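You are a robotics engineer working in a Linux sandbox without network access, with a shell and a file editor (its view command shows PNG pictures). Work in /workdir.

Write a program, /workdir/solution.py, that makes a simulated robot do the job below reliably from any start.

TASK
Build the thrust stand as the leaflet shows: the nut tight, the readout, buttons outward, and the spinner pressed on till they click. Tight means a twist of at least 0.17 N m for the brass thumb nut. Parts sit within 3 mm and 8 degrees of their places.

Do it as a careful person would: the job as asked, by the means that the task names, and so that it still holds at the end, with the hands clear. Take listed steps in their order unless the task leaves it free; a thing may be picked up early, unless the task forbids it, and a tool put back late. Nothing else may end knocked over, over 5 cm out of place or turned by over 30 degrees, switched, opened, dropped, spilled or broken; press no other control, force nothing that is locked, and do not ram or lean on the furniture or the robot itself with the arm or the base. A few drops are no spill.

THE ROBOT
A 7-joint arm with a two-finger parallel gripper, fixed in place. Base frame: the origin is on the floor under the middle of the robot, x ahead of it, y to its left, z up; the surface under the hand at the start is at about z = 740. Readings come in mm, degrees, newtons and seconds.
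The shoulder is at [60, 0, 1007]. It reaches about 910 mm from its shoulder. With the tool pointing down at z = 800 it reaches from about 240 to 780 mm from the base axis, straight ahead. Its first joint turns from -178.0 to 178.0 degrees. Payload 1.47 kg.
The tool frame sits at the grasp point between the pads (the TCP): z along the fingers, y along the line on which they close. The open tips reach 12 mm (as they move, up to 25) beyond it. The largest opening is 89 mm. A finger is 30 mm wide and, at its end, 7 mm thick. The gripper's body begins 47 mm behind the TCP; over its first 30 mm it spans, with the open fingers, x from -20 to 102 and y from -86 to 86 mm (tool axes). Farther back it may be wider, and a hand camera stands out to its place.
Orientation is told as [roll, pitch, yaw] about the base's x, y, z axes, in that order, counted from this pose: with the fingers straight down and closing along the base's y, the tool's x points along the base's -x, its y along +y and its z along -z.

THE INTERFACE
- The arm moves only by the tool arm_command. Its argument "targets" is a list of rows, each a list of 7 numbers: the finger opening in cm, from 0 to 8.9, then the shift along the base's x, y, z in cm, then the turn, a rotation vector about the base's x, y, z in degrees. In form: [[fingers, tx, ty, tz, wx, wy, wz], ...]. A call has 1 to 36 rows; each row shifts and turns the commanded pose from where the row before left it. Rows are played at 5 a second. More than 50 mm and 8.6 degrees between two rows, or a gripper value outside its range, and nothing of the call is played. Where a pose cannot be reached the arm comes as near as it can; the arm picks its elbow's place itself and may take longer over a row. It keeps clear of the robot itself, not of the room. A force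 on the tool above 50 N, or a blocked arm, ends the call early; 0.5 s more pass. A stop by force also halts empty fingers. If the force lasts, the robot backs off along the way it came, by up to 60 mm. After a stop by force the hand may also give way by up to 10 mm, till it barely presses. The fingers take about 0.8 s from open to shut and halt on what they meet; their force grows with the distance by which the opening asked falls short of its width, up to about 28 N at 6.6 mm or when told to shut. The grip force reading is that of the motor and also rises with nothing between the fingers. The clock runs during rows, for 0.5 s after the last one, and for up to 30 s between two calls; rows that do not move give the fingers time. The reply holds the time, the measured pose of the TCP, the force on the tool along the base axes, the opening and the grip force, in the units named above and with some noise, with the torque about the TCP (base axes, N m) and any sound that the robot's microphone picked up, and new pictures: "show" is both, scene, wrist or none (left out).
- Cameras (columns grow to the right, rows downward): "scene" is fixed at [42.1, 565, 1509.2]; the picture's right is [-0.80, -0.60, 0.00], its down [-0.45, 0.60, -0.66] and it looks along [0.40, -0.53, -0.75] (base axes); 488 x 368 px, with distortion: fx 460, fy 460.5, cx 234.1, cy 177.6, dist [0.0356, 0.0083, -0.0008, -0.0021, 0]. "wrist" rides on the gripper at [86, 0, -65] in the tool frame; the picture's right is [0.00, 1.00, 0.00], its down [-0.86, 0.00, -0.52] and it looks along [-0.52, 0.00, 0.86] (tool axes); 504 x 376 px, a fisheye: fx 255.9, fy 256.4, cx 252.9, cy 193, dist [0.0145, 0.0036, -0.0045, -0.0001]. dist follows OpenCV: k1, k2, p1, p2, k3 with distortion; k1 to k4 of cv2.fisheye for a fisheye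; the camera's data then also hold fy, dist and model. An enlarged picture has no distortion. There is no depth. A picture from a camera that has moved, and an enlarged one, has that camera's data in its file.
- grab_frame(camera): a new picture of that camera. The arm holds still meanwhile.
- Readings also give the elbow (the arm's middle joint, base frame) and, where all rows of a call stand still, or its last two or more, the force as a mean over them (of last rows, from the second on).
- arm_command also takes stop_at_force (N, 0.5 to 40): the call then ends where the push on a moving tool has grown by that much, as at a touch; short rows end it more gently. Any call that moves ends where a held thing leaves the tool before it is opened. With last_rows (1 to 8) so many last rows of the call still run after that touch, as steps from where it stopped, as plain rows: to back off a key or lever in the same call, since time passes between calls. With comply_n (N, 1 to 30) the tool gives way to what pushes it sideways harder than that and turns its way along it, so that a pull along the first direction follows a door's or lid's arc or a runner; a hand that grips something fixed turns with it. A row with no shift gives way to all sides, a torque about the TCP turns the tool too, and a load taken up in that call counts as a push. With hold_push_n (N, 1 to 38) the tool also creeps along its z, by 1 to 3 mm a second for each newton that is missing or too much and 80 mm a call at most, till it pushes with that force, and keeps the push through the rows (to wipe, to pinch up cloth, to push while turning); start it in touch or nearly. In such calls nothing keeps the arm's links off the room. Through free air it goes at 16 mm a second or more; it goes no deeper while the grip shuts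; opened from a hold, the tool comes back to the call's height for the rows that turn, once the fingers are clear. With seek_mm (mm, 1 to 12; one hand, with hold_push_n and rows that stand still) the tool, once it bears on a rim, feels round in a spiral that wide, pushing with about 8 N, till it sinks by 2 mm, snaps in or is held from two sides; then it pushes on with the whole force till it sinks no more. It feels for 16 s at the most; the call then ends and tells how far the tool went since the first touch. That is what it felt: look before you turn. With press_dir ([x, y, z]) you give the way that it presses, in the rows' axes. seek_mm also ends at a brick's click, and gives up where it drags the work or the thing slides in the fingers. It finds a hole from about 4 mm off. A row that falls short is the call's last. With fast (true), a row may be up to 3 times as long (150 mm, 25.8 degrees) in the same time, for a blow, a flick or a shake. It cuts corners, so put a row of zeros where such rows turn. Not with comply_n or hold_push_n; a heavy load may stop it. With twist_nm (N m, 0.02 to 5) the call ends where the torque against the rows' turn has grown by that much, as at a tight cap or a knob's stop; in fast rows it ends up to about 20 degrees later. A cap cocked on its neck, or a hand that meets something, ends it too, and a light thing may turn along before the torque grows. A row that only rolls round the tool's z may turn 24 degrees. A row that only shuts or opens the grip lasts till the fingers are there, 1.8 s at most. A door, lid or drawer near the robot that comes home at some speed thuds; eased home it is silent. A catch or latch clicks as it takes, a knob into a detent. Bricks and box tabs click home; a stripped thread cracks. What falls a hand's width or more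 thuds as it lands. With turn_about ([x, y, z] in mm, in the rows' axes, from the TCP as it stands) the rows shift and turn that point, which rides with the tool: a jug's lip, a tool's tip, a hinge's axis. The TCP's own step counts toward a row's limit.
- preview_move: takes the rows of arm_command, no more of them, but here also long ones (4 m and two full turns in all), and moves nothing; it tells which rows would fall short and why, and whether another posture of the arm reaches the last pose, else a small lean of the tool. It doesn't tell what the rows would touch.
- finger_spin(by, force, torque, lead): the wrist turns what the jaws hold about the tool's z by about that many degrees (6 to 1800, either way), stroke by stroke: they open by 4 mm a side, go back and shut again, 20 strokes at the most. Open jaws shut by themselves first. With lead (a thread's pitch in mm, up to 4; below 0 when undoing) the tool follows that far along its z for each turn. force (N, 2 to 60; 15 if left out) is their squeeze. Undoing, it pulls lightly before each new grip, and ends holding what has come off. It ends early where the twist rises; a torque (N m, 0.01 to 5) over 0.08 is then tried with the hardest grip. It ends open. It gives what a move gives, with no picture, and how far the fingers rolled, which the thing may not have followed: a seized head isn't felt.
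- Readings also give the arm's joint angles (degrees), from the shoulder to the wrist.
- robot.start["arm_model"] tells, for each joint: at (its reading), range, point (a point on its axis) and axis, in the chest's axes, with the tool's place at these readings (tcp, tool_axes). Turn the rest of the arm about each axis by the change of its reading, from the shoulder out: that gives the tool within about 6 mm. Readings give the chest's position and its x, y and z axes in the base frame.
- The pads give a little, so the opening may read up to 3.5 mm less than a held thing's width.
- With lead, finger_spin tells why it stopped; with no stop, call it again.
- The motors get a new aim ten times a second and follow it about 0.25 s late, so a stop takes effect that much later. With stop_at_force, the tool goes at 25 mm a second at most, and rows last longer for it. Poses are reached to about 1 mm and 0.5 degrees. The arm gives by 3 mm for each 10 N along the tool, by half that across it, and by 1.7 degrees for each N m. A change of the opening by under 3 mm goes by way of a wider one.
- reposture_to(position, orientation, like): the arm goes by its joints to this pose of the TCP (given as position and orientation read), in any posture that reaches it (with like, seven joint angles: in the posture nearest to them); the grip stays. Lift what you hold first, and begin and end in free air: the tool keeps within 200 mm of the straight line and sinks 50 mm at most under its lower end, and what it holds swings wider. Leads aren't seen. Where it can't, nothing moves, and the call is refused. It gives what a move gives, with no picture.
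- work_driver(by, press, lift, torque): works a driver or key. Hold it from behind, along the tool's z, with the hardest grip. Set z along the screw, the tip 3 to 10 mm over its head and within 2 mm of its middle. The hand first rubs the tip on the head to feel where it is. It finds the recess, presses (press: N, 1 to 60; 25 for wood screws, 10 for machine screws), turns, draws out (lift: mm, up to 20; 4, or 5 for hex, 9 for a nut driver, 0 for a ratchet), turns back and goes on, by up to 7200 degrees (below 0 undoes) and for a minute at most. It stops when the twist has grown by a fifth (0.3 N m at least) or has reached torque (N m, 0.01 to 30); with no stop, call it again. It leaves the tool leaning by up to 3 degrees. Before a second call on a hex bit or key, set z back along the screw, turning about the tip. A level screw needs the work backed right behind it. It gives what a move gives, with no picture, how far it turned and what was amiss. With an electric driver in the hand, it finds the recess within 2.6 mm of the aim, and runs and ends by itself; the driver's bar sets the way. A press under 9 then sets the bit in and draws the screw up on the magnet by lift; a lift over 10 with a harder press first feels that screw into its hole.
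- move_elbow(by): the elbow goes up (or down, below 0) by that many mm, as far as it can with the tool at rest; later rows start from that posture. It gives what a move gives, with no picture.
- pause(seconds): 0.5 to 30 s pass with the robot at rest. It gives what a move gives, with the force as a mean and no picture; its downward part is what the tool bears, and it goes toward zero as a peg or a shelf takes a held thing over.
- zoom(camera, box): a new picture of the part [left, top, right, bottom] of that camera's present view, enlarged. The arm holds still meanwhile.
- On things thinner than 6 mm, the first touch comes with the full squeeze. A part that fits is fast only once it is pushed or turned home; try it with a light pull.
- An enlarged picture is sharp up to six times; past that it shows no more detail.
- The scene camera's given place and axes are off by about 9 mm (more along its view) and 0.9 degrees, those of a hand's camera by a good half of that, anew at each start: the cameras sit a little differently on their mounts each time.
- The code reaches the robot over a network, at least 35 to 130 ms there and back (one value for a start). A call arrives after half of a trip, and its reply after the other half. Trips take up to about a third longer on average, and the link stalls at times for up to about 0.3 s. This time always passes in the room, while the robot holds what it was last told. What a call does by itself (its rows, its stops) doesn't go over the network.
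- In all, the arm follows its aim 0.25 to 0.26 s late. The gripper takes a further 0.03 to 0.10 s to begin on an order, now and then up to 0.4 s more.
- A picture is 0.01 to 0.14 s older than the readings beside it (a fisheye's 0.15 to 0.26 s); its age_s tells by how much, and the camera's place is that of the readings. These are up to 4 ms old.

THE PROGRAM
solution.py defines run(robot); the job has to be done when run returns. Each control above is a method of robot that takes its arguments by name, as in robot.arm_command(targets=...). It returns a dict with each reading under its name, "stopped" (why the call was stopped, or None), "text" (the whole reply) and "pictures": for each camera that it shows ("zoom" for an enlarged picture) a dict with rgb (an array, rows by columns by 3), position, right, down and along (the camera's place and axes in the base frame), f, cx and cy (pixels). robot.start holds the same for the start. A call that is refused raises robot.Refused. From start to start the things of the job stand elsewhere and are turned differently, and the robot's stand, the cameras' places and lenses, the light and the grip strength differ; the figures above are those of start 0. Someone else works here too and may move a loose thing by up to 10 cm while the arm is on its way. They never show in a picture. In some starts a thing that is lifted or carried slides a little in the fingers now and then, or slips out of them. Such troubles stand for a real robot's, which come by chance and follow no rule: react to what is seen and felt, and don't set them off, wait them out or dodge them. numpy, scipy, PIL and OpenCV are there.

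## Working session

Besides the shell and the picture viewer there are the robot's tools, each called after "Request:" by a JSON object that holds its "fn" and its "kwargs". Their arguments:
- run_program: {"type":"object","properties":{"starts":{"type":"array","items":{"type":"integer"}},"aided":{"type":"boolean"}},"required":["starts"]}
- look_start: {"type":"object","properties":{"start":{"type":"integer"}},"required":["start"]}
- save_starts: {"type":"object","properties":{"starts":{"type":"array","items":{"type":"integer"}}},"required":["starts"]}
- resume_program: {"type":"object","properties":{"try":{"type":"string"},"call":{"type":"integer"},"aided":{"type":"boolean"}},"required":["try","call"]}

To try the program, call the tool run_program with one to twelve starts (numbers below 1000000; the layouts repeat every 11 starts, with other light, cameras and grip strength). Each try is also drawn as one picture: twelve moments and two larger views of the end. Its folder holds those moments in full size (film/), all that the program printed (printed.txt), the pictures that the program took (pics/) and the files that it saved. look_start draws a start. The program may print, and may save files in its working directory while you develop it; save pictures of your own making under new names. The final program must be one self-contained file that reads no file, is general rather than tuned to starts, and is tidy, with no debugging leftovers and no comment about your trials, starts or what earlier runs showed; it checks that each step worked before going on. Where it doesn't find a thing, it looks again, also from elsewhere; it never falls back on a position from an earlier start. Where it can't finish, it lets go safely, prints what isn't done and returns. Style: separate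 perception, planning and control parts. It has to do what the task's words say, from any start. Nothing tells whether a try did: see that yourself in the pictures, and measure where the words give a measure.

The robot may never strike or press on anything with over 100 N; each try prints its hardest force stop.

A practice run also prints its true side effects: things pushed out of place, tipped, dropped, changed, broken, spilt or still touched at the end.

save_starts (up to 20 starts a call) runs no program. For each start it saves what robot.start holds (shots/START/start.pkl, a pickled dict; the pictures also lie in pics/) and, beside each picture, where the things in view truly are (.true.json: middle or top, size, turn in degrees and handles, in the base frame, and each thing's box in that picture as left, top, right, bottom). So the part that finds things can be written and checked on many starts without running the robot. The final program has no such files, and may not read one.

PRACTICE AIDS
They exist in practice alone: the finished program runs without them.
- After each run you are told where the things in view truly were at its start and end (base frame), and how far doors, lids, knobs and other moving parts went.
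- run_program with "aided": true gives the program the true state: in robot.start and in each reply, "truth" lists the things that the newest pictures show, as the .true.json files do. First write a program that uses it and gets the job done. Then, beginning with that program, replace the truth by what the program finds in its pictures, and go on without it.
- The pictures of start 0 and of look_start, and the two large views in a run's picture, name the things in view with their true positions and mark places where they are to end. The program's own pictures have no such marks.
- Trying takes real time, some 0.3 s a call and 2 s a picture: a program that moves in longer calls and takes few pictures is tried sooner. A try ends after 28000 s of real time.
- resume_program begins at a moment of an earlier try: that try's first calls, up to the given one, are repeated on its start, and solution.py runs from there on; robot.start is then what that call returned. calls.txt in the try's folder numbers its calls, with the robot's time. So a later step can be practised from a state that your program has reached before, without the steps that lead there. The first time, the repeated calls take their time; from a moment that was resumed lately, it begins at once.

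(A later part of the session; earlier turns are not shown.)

```bash
cd /workdir; ls; wc -l src/*.py; df -h . | tail -1; free -m; grep -B9 -A9 TROUBLE runs/027_start236/log.txt | cut -c1-220
```

```text
dev
pics
runs
shots
solution.py
src
start0
    88 src/a_head.py
   166 src/b_shape.py
   267 src/c_kit.py
   673 src/d_see.py
   453 src/e_plan.py
   662 src/f_act.py
  2309 total
/dev/vda        252G  4.5G   77G   6% /
               total        used        free      shared  buff/cache   available
Mem:            3987         415        3309          13         527        3572
Swap:              0           0           0
[1136   594 #250]  held  250 0.58 0.55 shift [ 0.01  0.03 -0.09] turn [-0.08  0.07 -0.14]
[1139   596 #251]    start off [-0.48  0.44 23.36] [ -4.  -0.  18. 121.  -0.  59. -75.]
[1146   600 #252]    feel True  F [-0.7, -0.1, 0.5] w 15.2 off [-0.08  0.34  0.56]
[1161   612 #260] inspect propeller [508.9 109.8 893.    0.    0.   88.9] [0.66 0.59] [257, 260] [ 0.38 -0.02  0.    0.48]
[1161   612 #260] ACCEPT propeller
[1179   623 #267] inspect spinner [400.3 229.5 747.7   0.    0.   -0. ] [0.66 0.73] [263, 267] 
[1180   623 #267] move spinner FIT 20 38.0 tilt 0 0 at [ 0.  0. 27.]
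[1190   634 #271]  confirm True [400.4 229.5 747.7  -0.    0.   -0.6] [0.66 0.72 0.73]
[1194   638 #272]    feel True  F [0.7, -0.1, -0.3] w 37.9 
[1197   640 #273] TROUBLE the fingers met something on the way to it carry_out bring
[1211   652 #280] inspect propeller [508.9 109.8 893.4   0.    0.   88.9] [0.65 0.59] [277, 280] [0.31 0.35 0.   0.48]
[1226   664 #287] inspect spinner [400.4 229.6 747.7  -0.    0.   -0.6] [0.62 0.72] [283, 287] 
[1226   664 #287] move spinner FIT 20 38.0 tilt 0 0 at [ 0.  0. 27.]
[1238   675 #291]  confirm True [400.4 229.6 747.7  -0.    0.   -0.7] [0.61 0.73 0.72]
[1242   679 #292]    feel True  F [-0.7, -0.1, 1.2] w 37.6 
[1245   681 #293] TROUBLE the fingers met something on the way to it carry_out bring
[1261   693 #300] inspect propeller [509.  109.9 893.6   0.   -0.   88.9] [0.7 0.6] [297, 300] [0.46 0.55 0.   0.5 ]
[1277   705 #307] inspect spinner [400.3 229.5 747.7   0.    0.   -1.3] [0.65 0.72] [303, 307] 
[1277   705 #307] move spinner FIT 20 38.0 tilt 0 0 at [ 0.  0. 27.]
[1288   716 #311]  confirm True [400.2 229.6 747.7  -0.    0.   -1.2] [0.64 0.72 0.72]
[1292   720 #312]    feel True  F [-0.6, -0.1, -0.6] w 37.8 
[1295   722 #314]    shut 19.5 28.0 [-0.4, -0.2, 0.0] [ 23.   9.  11. 142.  -3.  29. -52.]
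[1309   730 #319]  base [488.5 134.4 747.7  -0.   -0.  -91.6] [ 0.01 -0.39] 0.47
[1311   730 #320]  held  320 0.6 0.59 shift [-0.03  0.21 -0.41] turn [ 0.1  -1.05 -0.  ]
[1314   733 #321]    start off [-0.54 -0.15 11.25] [ 13.  -1.   0. 121.  -0.  59. -75.]
```

```bash
cd /workdir; cat src/a_head.py src/f_act.py
```

```text
"""Builds the thrust stand of the leaflet with one arm and its wrist camera.

The file has four parts: models (the shapes of the kit, the room and the hand), perception (fits those
shapes to pictures), planning (grips, set-downs and clear ways) and control (motions, fitting, checks).
Lengths are in mm, angles in degrees and forces in N; a pose is a 4 x 4 matrix in the base frame.
"""
from collections import Counter
from contextlib import suppress
from dataclasses import dataclass, field
from functools import cache, lru_cache
from itertools import islice, product

import cv2
import numpy as np
from scipy.spatial import cKDTree
from scipy.spatial.transform import Rotation

# ======================================================================================================
# Geometry
# ======================================================================================================

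X, Y, Z = np.eye(3)
TOOL_DOWN = np.diag([-1.0, 1.0, -1.0])


def unit(v):
    v = np.asarray(v, float)
    return v / (np.linalg.norm(v, axis=-1, keepdims=True) + 1e-12)


def turn(vector):
    """The rotation matrix of a rotation vector in degrees."""
    return Rotation.from_rotvec(np.radians(vector)).as_matrix()


def turn_of(matrix):
    """The rotation vector, in degrees, of a rotation matrix."""
    return Rotation.from_matrix(matrix).as_rotvec(degrees=True)


def pose(rotation=np.eye(3), origin=(0, 0, 0)):
    result = np.eye(4)
    result[:3, :3], result[:3, 3] = rotation, origin
    return result


def inverse(frame):
    return pose(frame[:3, :3].T, -frame[:3, :3].T @ frame[:3, 3])


def apply(frame, points):
    return np.asarray(points, float) @ frame[:3, :3].T + frame[:3, 3]


def shifted(frame, offset):
    return pose(frame[:3, :3], frame[:3, 3] + offset)


def nudged(frame, step, pivot=(0, 0, 0)):
    """The frame after a shift step[:3] and a turn step[3:] about a pivot, all in its own axes."""
    rotation = turn(step[3:])
    return frame @ pose(rotation, step[:3] + pivot - rotation @ pivot)


def angle_between(a, b):
    return float(np.degrees(np.arccos(np.clip(unit(a) @ unit(b), -1, 1))))


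def aligning(a, b):
    """The smallest rotation that takes direction a to direction b."""
    axis = np.cross(a, b)
    if np.linalg.norm(axis) < 1e-9:
        axis = np.cross(a, X if abs(unit(a)[0]) < 0.9 else Y)
    return turn(unit(axis) * angle_between(a, b))


def heading(vector):
    return float(np.degrees(np.arctan2(vector[1], vector[0])))


def wrapped(angle):
    return (angle + 180.0) % 360.0 - 180.0


def facing(angle):
    return np.array([np.cos(np.radians(angle)), np.sin(np.radians(angle)), 0.0])


# ======================================================================================================
# Control
# ======================================================================================================

class Trouble(Exception):
    """A step did not go as planned."""


class Arm:
    """Moves the tool by poses, in the base frame as the wrist camera gives it."""
    ROWS_IN_CALL = 36

    def __init__(self, robot):
        self.robot, self.reading, self.chain, self.rig = robot, robot.start, Chain(robot.start), Rig()
        self.biases, self.last_sound = [], ""
        self._note_bias(robot.start["pictures"]["wrist"])
        self.aim, self.grip = self.tool, min(self.opening, MAX_OPENING)

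    def _read_tool(self):
        rotation = Rotation.from_euler("xyz", self.reading["orientation"], degrees=True).as_matrix()
        return pose(rotation @ TOOL_DOWN, self.reading["position"])

    def _note_bias(self, picture):
        seen, read = given_tool(picture), self._read_tool()
        self.biases.append(np.r_[seen[:3, 3] - read[:3, 3], turn_of(seen[:3, :3] @ read[:3, :3].T)])

    @property
    def tool(self):
        bias, read = np.median(self.biases, 0), self._read_tool()
        return pose(turn(bias[3:]) @ read[:3, :3], read[:3, 3] + bias[:3])

    @property
    def opening(self):
        return self.reading["gripper_width"]

    @property
    def angles(self):
        return np.array(self.reading["joint angles"])

    @property
    def is_holding(self):
        return self.grip == 0 and self.opening > 5

    @property
    def has_clicked(self):
        return "snap" in self.last_sound or "click" in self.last_sound

    def _note(self, reply):
        self.reading, self.last_sound = reply, str(reply.get("heard") or self.last_sound)
        if reply["stopped"]:
            self.aim = self.tool
        return reply["stopped"]

    def _play(self, poses, **options):
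        """Goes through poses, one for each row; gives the reason if that was stopped."""
        for first in range(0, len(poses), self.ROWS_IN_CALL):
            rows = []
            for target in poses[first:first + self.ROWS_IN_CALL]:
                shift, rotation = target[:3, 3] - self.aim[:3, 3], target[:3, :3] @ self.aim[:3, :3].T
                rows.append(np.round(np.r_[self.grip / 10, shift / 10, turn_of(rotation)], 5).tolist())
                self.aim = target
            stopped = self._note(self.robot.arm_command(targets=rows, **options))
            if stopped:
                return stopped
        return None

    def _eased(self, start, goal, step, last_joint):
        length, degrees = self.chain.effort(start, goal, last_joint)
        if length + degrees < 2:
            return []
        count = int(np.ceil(max(length / step, degrees / 7.5))) + 2
        speeds = np.minimum(3, np.minimum(np.arange(count) + 1, count - np.arange(count)))
        return self.chain.way(start, goal, np.cumsum(speeds) / speeds.sum(), last_joint)

    def travel(self, corners, step=45.0, opening=None):
        """Goes through free air by corners and comes to rest; the opening changes after the second leg."""
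        legs = [self._eased(start, goal, step, joint) for start, goal, joint
                in zip([self.aim] + corners, corners, [self.angles[6]] * 3 + [0.0] * len(corners))]
        legs[-1] += [corners[-1]] * 2
        for index, leg in enumerate(legs):
            self.grip = opening if index > 1 and opening is not None else self.grip
            held = self.opening if self.is_holding and opening is None else None
            if stopped := self._play(leg):
                raise Trouble(stopped)
            if held and abs(self.opening - held) > 2.5:
                raise Trouble("it has slipped in the fingers")
        missed = np.linalg.norm((self.tool - self.aim)[:3, 3])
        self._correct_aim()
        if missed > 15:
            raise Trouble("the arm did not get there")

    def _correct_aim(self):
        """Learns by how much the robot's own aim differs from this one; small differences are mostly friction."""
        tool = self.tool
        shift, rotation = (tool - self.aim)[:3, 3], turn_of(tool[:3, :3] @ self.aim[:3, :3].T)
        share = 1.0 if np.linalg.norm(shift) > 4 or np.linalg.norm(rotation) > 2 else 0.35
        self.aim = pose(turn(share * rotation) @ self.aim[:3, :3], self.aim[:3, 3] + share * shift)

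    def feel(self, goal, force, step=2.0):
        """Goes slowly toward goal till the tool meets a force; tells whether it met one."""
        count = max(1, int(np.ceil(self.chain.effort(self.aim, goal, self.angles[6])[0] / step)))
        stopped = self._play(self.chain.way(self.aim, goal, np.arange(1, count + 1) / count, self.angles[6]),
                             stop_at_force=force)
        if stopped and "force" not in stopped:
            raise Trouble(stopped)
        return bool(stopped)

    def push(self, force, rows=8):
        """Presses straight down with a force, giving way to all sides, then eases off."""
        for newtons, count in ((force, rows), (1, 4)):
            self._play([self.aim] * count, hold_push_n=newtons, press_dir=[0, 0, -1], comply_n=1.5)
        self.aim = self.tool

        """Opens the fingers to a width, or shuts them with their full force at 0."""
        self.grip = float(opening)
        self._play([self.aim] * 2)

    def spin(self, degrees, lead, torque):
        """Screws what is between the fingers; tells whether the twist rose to torque."""
        stopped = self._note(self.robot.finger_spin(by=degrees, force=15, torque=torque, lead=lead))
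        self.aim, self.grip = self.tool, self.opening
        return bool(stopped) and "twist" in stopped

    def raise_elbow(self):
        """Brings the elbow back up if the arm has let it sink."""
        angles = self.chain.solve(self.tool)
        sunk = 0 if angles is None else self.chain.forward(angles)[1][3, 2] - self.reading["elbow"][2]
        if sunk > 15:
            with suppress(self.robot.Refused):
                self._note(self.robot.move_elbow(by=float(sunk + 10)))

    def reposture(self, goal):
        """Goes by the joints to a pose in wide free air, in the posture that the plans count on."""
        angles = self.chain.solve(goal)
        orientation = Rotation.from_matrix(goal[:3, :3] @ TOOL_DOWN).as_euler("xyz", degrees=True)
        with suppress(self.robot.Refused):
            self._note(self.robot.reposture_to(position=goal[:3, 3].tolist(), orientation=orientation.tolist(),
                                               like=angles.tolist()))
            self.aim = self.tool

    def picture(self, point, radius):
        """An enlarged wrist picture of what lies within radius of a point."""
        lens = self.robot.start["pictures"]["wrist"]
        height, width = lens["rgb"].shape[:2]
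        local = apply(inverse(self.tool @ CAMERA_IN_TOOL @ self.rig.correction), point)
        middle = (lens["cx"], lens["cy"]) + lens["f"] * np.radians(angle_between(local, Z)) * unit(local[:2])
        half = int(np.clip(lens["f"] * np.arctan(radius / np.linalg.norm(local)), 42, height / 2 - 1))
        left, top = (int(np.clip(at - half, 0, size - 2 * half)) for at, size in zip(middle, (width, height)))
        picture = self.robot.zoom(camera="wrist", box=[left, top, left + 2 * half, top + 2 * half])["pictures"]["zoom"]
        self._note_bias(picture)
        return View(picture, self.rig, self.opening)


class Eyes:
    """Takes the pictures that keep the scene up to date."""
    WIDE = 420.0
    CLOSE = 195.0
    CREDIBLE = 0.33

    def __init__(self, arm, scene, planner):
        self.arm, self.scene, self.planner = arm, scene, planner
        self.close_views, self.last_seen, self.is_oriented = {}, {}, False

    def go(self, goal, opening=None, load=None):
        """Takes the hand to a pose by a clear way."""
        if not load and abs(self.arm.angles[2]) > 60:
            self.stand_clear()
        width = load.width if load else opening
        corners = self.planner.route(self.arm.tool, goal, width, load, self.arm.angles[6])
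        if corners is None:
            raise Trouble("there is no clear way")
        self.arm.travel(corners, 30.0 if load else 45.0, opening)
        self.arm.raise_elbow()

    def stand_clear(self):
        """Lifts the empty hand over the whole stand, and sets the arm's posture right if it has drifted."""
        arm, chain = self.arm, self.arm.chain
        with suppress(Trouble):
            arm.travel([self.planner.raised(arm.tool, arm.opening, None, STAND_HEADROOM - self.scene.headroom)], 30)
        if chain.solve(arm.tool) is None or abs(arm.angles[2]) > 40:
            azimuth = chain.azimuth(arm.tool[:3, 3])
            spot = chain.shoulder * (1, 1, 0) + 400 * facing(azimuth) + Z * (self.scene.table + 360)
            with suppress(Trouble):
                arm.travel([pose(arm.tool[:3, :3], spot)], 30)
            arm.reposture(pose(turn(Z * (azimuth - 180)) @ TOOL_DOWN, spot))

    def look(self, point, radius, distance, wish, part=None):
        """A view of a point from the free viewpoint that suits wish(sight, roll, pitch) best, or None."""
        start = self.arm.tool
        yaw = self.arm.chain.yaw_of(start, self.arm.angles[6])

        def cost(tool, roll, pitch):
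            swing = abs(self.arm.chain.azimuth(point) - roll - yaw)
            return wish(tool[:3, :3] @ SIGHT, roll, pitch) + 0.3 * swing + 0.1 * np.linalg.norm((tool - start)[:3, 3])

        for tool in islice(self.planner.viewpoints(point, distance, cost, part), 4):
            with suppress(Trouble):
                self.go(tool, MAX_OPENING)
                return self.arm.picture(point, radius)
        return None

    def overlook(self, points, slant=0.0):
        """Wide views from above onto points."""
        def wish(sight, *_):
            return 3 * abs(angle_between(sight, -Z) - slant)

        self.stand_clear()
        return [view for point in points if (view := self.look(point, 240, self.WIDE, wish))]

    def whole_table(self, offset=0):
        rows = ((-90 - offset, range(360 + offset, -400 - offset, -180)), (130 + offset, range(-360, 400, 180)))
        return apply(self.scene.base, [(x, y, 0) for y, xs in rows for x in xs])

    def survey(self):
        """Finds the base, the board, the leaflet and the parts, and corrects the camera's mount on the way."""
        scene, views = self.scene, []
        scene.places, scene.base, scene.headroom = {}, None, UNKNOWN_HEADROOM
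        for azimuth in (15, -25, 55, 0, 35, -60):
            views += self.overlook([self.arm.chain.shoulder * (1, 1, 0) + 500 * facing(azimuth) + scene.table * Z])
            scene.base = find_base(views, scene.table)
            if scene.base is not None:
                break
        else:
            raise LookupError("the base is not to be found")
        views += self.overlook(self.whole_table())
        near = nearest_views(views, scene.base[:3, 3], 6)
        scene.base = refine(BASE, scene.base, near, (12, 9, 7, 5, 4), LEVEL)
        if quality(BASE, scene.base, near, blur=3) < 0.75 * self.CREDIBLE:
            raise Trouble("what was taken for the base does not look like it")
        scene.leaflet = find_leaflet(views, scene.base)
        headroom = LOOSE_HEADROOM if scene.leaflet is not None else UNKNOWN_HEADROOM / 2
        scene.headroom = STAND_HEADROOM if scene.fitted else headroom
        self.calibrate()
        for part in scene.fitted:
            self.place(part, scene.seats(part)[0])
        scene.headroom = headroom
        if scene.leaflet is not None:
            scene.leaflet = settle_flat(LEAFLET, scene.leaflet, scene.table, views, ())[1]
        scene.board = find_board(views, scene.base)
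        scene.clutter = find_clutter(views, scene.table, scene.things())
        self.take_stock(views)
        self.is_oriented = True

    def calibrate(self):
        scene = self.scene
        stances = [(90, 25), (90, -12), (180, 0), (270, -12), (270, 25), (330, 0)]
        if self.arm.angles[6] > 0:
            stances = [(360 - roll, pitch) for roll, pitch in stances]
        views = [self.look(apply(scene.base, 20 * Z), 105, 230,
                           lambda _, roll, pitch: 2 * abs(roll - stance[0]) + 6 * abs(pitch - stance[1]))
                 for stance in stances]
< truncated lines 341-447 >
...     score, found = held_pose(load.part, expected, view)
        is_near = score > 0.9 * self.CREDIBLE
        if not is_near:
            score, found = held_pose(load.part, expected, view, anywhere=True)
        if (is_near or score > 0.5) and np.abs(apply(found, shape.points) - apply(expected, shape.points)).max() > 1:
            load.frame = inverse(view.tool) @ found
        return is_near

    def check_base(self, load):
        """Follows small shifts of the base, where that can be seen past the held part."""
        scene = self.scene
        view = self.arm.picture(apply(scene.base, 20 * Z), 105)
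        blockers = scene.things(load.part)[1:] + [(load.part.shape, view.tool @ load.frame)]
        if view.sees(apply(scene.base, BASE.points), blockers).mean() < 0.2:
            return
        base = refine(BASE, scene.base, [view], (2.5, 1.5, 1, 0.8), SLIDING, blockers=blockers)
        if quality(BASE, base, [view], blockers) < 0.8 * self.CREDIBLE:
            self.is_oriented = False
            raise Trouble("the base is no longer where it was")
        scene.base = base


class Builder:
    """Carries out the steps of the leaflet and checks each."""
    ROUNDS = 20
    REPEATS = 6
    PECKS = ((0, 0), (0.8, 0), (-0.8, 0), (0, 0.9), (0, -0.9), (1.8, 0.5), (-1.8, -0.5), (-1, 1.6), (1, -1.6))

    def __init__(self, robot):
        self.arm, self.scene = Arm(robot), Scene()
        self.planner = Planner(self.arm.chain, self.scene)
        self.eyes = Eyes(self.arm, self.scene, self.planner)
        self.load, self.fast, self.failed_grips = None, set(), []

    def build(self):
        """Works on the first open step till none is left, starting from a new look after any trouble."""
        fitted, rounds = self.scene.fitted, Counter()
        while len(fitted) < len(STEPS):
            part = STEPS[len(fitted)]
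            rounds[part] += 1
            if rounds[part] > self.ROUNDS:
                raise Trouble(f"the {part.name} would not go on")
            try:
                if not self.eyes.is_oriented:
                    self.eyes.survey()
                self.advance(part)
            except Trouble as trouble:
                print(f"{part.name}: {trouble}")
                rounds[part, str(trouble)] += 1
                if rounds[part, str(trouble)] > self.REPEATS:
                    raise
                self.free_hand()
                self.review()

    def sits_within(self, part, height, twist=6.0):
        """Whether a part, as last measured, is upright on its seat and at most a height over it."""
        if not self.scene.is_over_seat(part, self.scene.middle(part), 15):
            return False
        return all(np.less(self.scene.misfit(part), (2.5, height, 6.0, twist)))

    def is_home(self, part):
        twist = 3.5 if part is PROPELLER else 6.0
        return self.sits_within(part, 2.4, twist) and (part in self.fast or not part.fixing)

    def advance(self, part):
        """Looks at a part and does the next thing that it needs."""
        self.eyes.locate(part)
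        if self.is_home(part):
            self.accept(part)
        elif part is PROPELLER and self.sits_within(part, 2.4, 180):
            self.swing_propeller()
        elif part.fixing == "screw" and self.sits_within(part, part.snug + 2.5):
            self.tighten(part)
        elif part.fixing == "click" and self.sits_within(part, part.entry - 2):
            self.press_home(part)
        elif not self.fast.intersection(STEPS[STEPS.index(part) + 1:]):
            self.fast.discard(part)
            self.bring(part)

    def accept(self, part):
        """Counts a step as done, unless it has disturbed the part that it bears on."""
        self.scene.fitted.append(part)
        under = BEARS_ON.get(part)
        if under and not (self.eyes.inspect(under) and self.is_home(under)):
            del self.scene.fitted[STEPS.index(under):]

    def review(self):
        """Opens the steps again whose parts are not fast and have been knocked off their seats."""
        fitted = self.scene.fitted
        while self.eyes.is_oriented and fitted and fitted[-1] not in self.fast:
            if self.eyes.inspect(fitted[-1]) and self.is_home(fitted[-1]):
                return
            fitted.pop()

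    def bring(self, part):
        """Takes a part and fits it, gets it to where it can be taken better, or clears the room around it."""
        scene, planner = self.scene, self.planner
        for other in scene.neighbours(part):
            if not self.eyes.close_views[other]:
                self.eyes.inspect(other)
        for other in [part] + scene.neighbours(part):
            if other is part or self.eyes.inspect(other):
                if move := planner.next_move(other, self.failed_grips, is_due=other is part):
                    return self.carry_out(other, move)
                if stroke := planner.rake_for(other, self.failed_grips):
                    return self.rake(other, *stroke)
        raise Trouble("there is no way to take it")

    def carry_out(self, part, move):
        self.failed_grips.append(self.scene.places[part] @ move.grip)
        self.pick(part, move)
        self.failed_grips.clear()
        return self.fit(move.goal) if move.fits else self.set_down(move.goal)

    def rake(self, part, start, end):
        """Pushes a hemmed-in part into the open."""
        arm, stroke = self.arm, (end - start)[:3, 3]
        self.failed_grips.append(start)
        self.reach_down(start, 0.0)
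        arm.feel(shifted(arm.aim, stroke), 6, step=3)
        self.eyes.place(part, shifted(self.scene.places[part], 0.7 * (arm.tool - start)[:3, 3]))
        arm.travel([drawn_back(shifted(arm.aim, -2 * unit(stroke)), SHORT_STANDOFF)], 10)

    def reach_down(self, tool, opening):
        """Brings the empty fingers gently to a pose, or to just short of it where they touch."""
        self.eyes.go(drawn_back(tool, SHORT_STANDOFF), opening)
        if self.arm.feel(tool, 4, step=3):
            is_there = np.linalg.norm((self.arm.tool - tool)[:3, 3]) < 3
            self.arm.travel([drawn_back(self.arm.aim, 1.5 if is_there else SHORT_STANDOFF)], 10)
            if not is_there:
                raise Trouble("the fingers met something on the way to it")

    def pick(self, part, move):
        arm, scene = self.arm, self.scene
        arm.last_sound = ""
        self.eyes.go(drawn_back(scene.places[part] @ move.grip, STANDOFF), move.opening)
        if not self.eyes.confirm(part):
            raise Trouble("it is no longer where it was")
        target = scene.places[part] @ move.grip
        touched = arm.feel(target, 4, step=4)
        if np.linalg.norm((arm.tool - target)[:3, 3]) > 3.5:
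            arm.travel([drawn_back(target, STANDOFF)], 10)
            raise Trouble("the fingers met something on the way to it")
        if touched:
            arm.travel([drawn_back(arm.tool, 1 + tip_reach(move.width) - tip_reach(move.opening))], 3)
        arm.set_grip(0)
        if not -3.7 < arm.opening - move.width < 2.8:
            arm.set_grip(move.opening)
            arm.travel([drawn_back(target, STANDOFF)], 10)
            raise Trouble("the fingers did not close on it")
        slack = inverse(arm.tool) @ target
        slack = pose(turn(turn_of(slack[:3, :3]) * Y), slack[:3, 3] * (1, 0, 1))
        self.load = Load(part, slack @ inverse(move.grip), move.width)
        arm.travel([shifted(arm.aim, Z * LIFT)], 9)
        if part is PROPELLER and scene.peg is None:
            scene.peg = scene.places[part]

    def holding(self, frame):
        """The tool's pose that gives the held part a pose."""
        return frame @ inverse(self.load.frame)

    def gap(self, frame):
        """How far the held part is over a pose."""
        if not self.arm.is_holding:
            raise Trouble("it has left the fingers")
        return (self.arm.tool @ self.load.frame - frame)[2, 3]

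    def let_go(self, frame):
        """Opens the fingers, draws them back, and notes where the part has been left."""
        arm, load = self.arm, self.load
        arm.set_grip(min(load.width + 10, MAX_OPENING))
        self.load = None
        self.eyes.place(load.part, frame, self.eyes.close_views[load.part])
        arm.travel([drawn_back(arm.aim, STANDOFF)], 10)

    def set_down(self, goal):
        arm, load = self.arm, self.load
        self.eyes.go(self.holding(shifted(goal, Z * 30)), load=load)
        self.eyes.check_load(load)
        if self.planner.can_leave(load.part, goal, inverse(load.frame), load.width, 0.0):
            arm.travel([self.holding(shifted(goal, Z * 16))], 10)
        arm.feel(shifted(arm.aim, -Z * (self.gap(goal) + 2 * load.part.shape.radius)), 2.5)
        self.let_go(goal)

    def fit(self, seat):
        """Puts the held part onto its pins, peg or stud, trying a little aside where it lands on a rim."""
        arm, load, part = self.arm, self.load, self.load.part
        self.eyes.go(self.holding(shifted(seat, Z * (part.entry + 20))), load=load)
        self.eyes.check_base(load)
        seat, across = self.scene.nearest_seat(part, seat), arm.tool[:3, 1]
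        for ahead, aside in self.PECKS:
            aim = shifted(seat, ahead * np.cross(across, Z) + aside * across)
            rest = shifted(aim, Z * part.snug)
            is_near = self.eyes.check_load(load)
            if not is_near or not self.planner.can_leave(part, rest, inverse(load.frame), load.width, 0.0):
                raise Trouble("it has slid too far in the fingers")
            arm.travel([self.holding(shifted(aim, Z * (part.entry + 5)))], 8)
            if self.slide_on(rest):
                return self.click_and_leave(seat) if part is READOUT else self.let_go(seat)
            arm.travel([shifted(arm.aim, Z * (part.entry + 8 - self.gap(seat)))], 5)
        raise Trouble("it does not slide on")

    def slide_on(self, rest):
        """Lowers the held part toward rest, giving way to what guides it; tells whether it got there."""
        part = self.load.part
        if not self.arm.feel(self.holding(shifted(rest, -Z * 7)), 4):
            raise Trouble("nothing is there to bear it")
        before = np.inf
        while 1.5 < self.gap(rest) < before - 2.5:
            before = self.gap(rest)
            self.arm.push(SLIDING_FORCE, 6 + int(before / 3))
        return self.gap(rest) < min(4.0, (part.entry - part.snug) / 2)

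    def click_and_leave(self, seat):
        """Presses the held part home; it counts as fast if the last thing heard is its click."""
        part = self.load.part
        self.arm.push(CLICK_FORCE, 10)
        self.let_go(seat)
        if self.arm.has_clicked:
            self.fast.add(part)

    def press_home(self, part):
        """Presses on the middle of a part with the shut fingertips, clear of its buttons.

        It counts as fast if it clicks, or if it was down already.
        """
        arm = self.arm
        top = apply(self.scene.places[part], (0, 4 * (part is READOUT), part.shape.high[2]))
        yaw = heading(self.scene.base[:3, 0]) if part is READOUT else arm.chain.azimuth(top) - 180
        tool = pose(turn(Z * yaw) @ TOOL_DOWN, top + Z * tip_reach(0))
        self.reach_down(shifted(tool, Z * 5), 0.0)
        if arm.feel(shifted(tool, -Z * 8), 3, step=1):
            arm.push(CLICK_FORCE + 6, 10)
        arm.travel([shifted(arm.aim, Z * STANDOFF)], 10)
        if not arm.has_clicked and not self.sits_within(part, 0.6 * part.snug):
            raise Trouble("it has not clicked")
        self.fast.add(part)

    def tighten(self, part):
        """Screws the nut down from where it sits on the stud till the twist is reached."""
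        arm, hold = self.arm, part.holds[0]
        seat, above = self.scene.seats(part)[0], self.scene.misfit(part)[1]
        origin = seat[:3, 3] + Z * (above + hold.spot[2] - hold.depth + tip_reach(hold.width))
        self.reach_down(pose(turn(Z * (arm.chain.azimuth(origin) - 100)) @ TOOL_DOWN, origin), hold.width + 12)
        if any(arm.spin(1440, NUT_PITCH, NUT_TORQUE) for _ in range(3)):
            self.fast.add(part)
        arm.set_grip(hold.width + 14)
        arm.travel([shifted(arm.aim, Z * STANDOFF)], 10)

    def swing_propeller(self):
        """Turns the propeller on its shaft into line, with the fingers loosely astride one blade."""
        arm, tools = self.arm, self.planner.swing_for(self.arm.tool)
        if tools is None:
            raise Trouble("there is no way to turn it")
        self.reach_down(tools[0], BLADE_WIDTH + 10)
        if any(arm.feel(tool, 4) for tool in tools[1:]):
            raise Trouble("it does not turn")
        arm.set_grip(BLADE_WIDTH)
        arm.set_grip(BLADE_WIDTH + 10)
        self.eyes.place(PROPELLER, self.scene.nearest_seat(PROPELLER, tools[-1]), self.eyes.close_views[PROPELLER])
        arm.travel([shifted(arm.aim, Z * STANDOFF)], 10)

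    def free_hand(self):
        """Puts down what the hand holds, or notes where that must have fallen, and stands clear."""
        arm, scene, load = self.arm, self.scene, self.load
        if load and arm.is_holding:
            with suppress(Trouble):
                self.put_aside()
        if self.load:
            if arm.is_holding:
                with suppress(Trouble):
                    arm.feel(shifted(arm.aim, -Z * 250), 2.5, step=3)
            arm.set_grip(min(load.width + 10, MAX_OPENING))
            self.load, point = None, apply(arm.tool @ load.frame, load.part.shape.middle)
            self.eyes.lose(load.part, point)
            if scene.is_over_seat(load.part, point, 12):
                self.eyes.place(load.part, scene.nearest_seat(load.part, arm.tool @ load.frame))
        self.eyes.stand_clear()

    def put_aside(self):
        """Sets the held part down on a free spot: standing if that can be done, else as it hangs."""
        arm, load, part = self.arm, self.load, self.load.part
        if arm.opening < load.width - 4:
            hang = apply(arm.tool @ load.frame, part.shape.points)[:, 2].max() - apply(arm.tool, Z * 18)[2]
            load.frame, load.width = inverse(arm.tool) @ shifted(arm.tool @ load.frame, -Z * hang), arm.opening
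        spots = self.planner.free_spots(part, arm.tool[:3, 3])
        hanging = (arm.tool @ load.frame)[2, :3]
        for up in sorted(part.stands, key=lambda up: -up @ hanging) + [hanging]:
            goal = self.planner.stand_for(part, up, inverse(load.frame), load.width, spots, 0.0)
            if goal is not None:
                return self.set_down(goal)
        return None


def run(robot):
    builder = Builder(robot)
    try:
        builder.build()
    except (Trouble, LookupError, robot.Refused) as trouble:
        print(f"Stopped: {trouble}.")
    with suppress(Trouble, robot.Refused):
        builder.free_hand()
    missing = [part.name for part in STEPS if part not in builder.scene.fitted]
    print("Not done: " + ", ".join(missing) if missing else "The thrust stand is built.")
```

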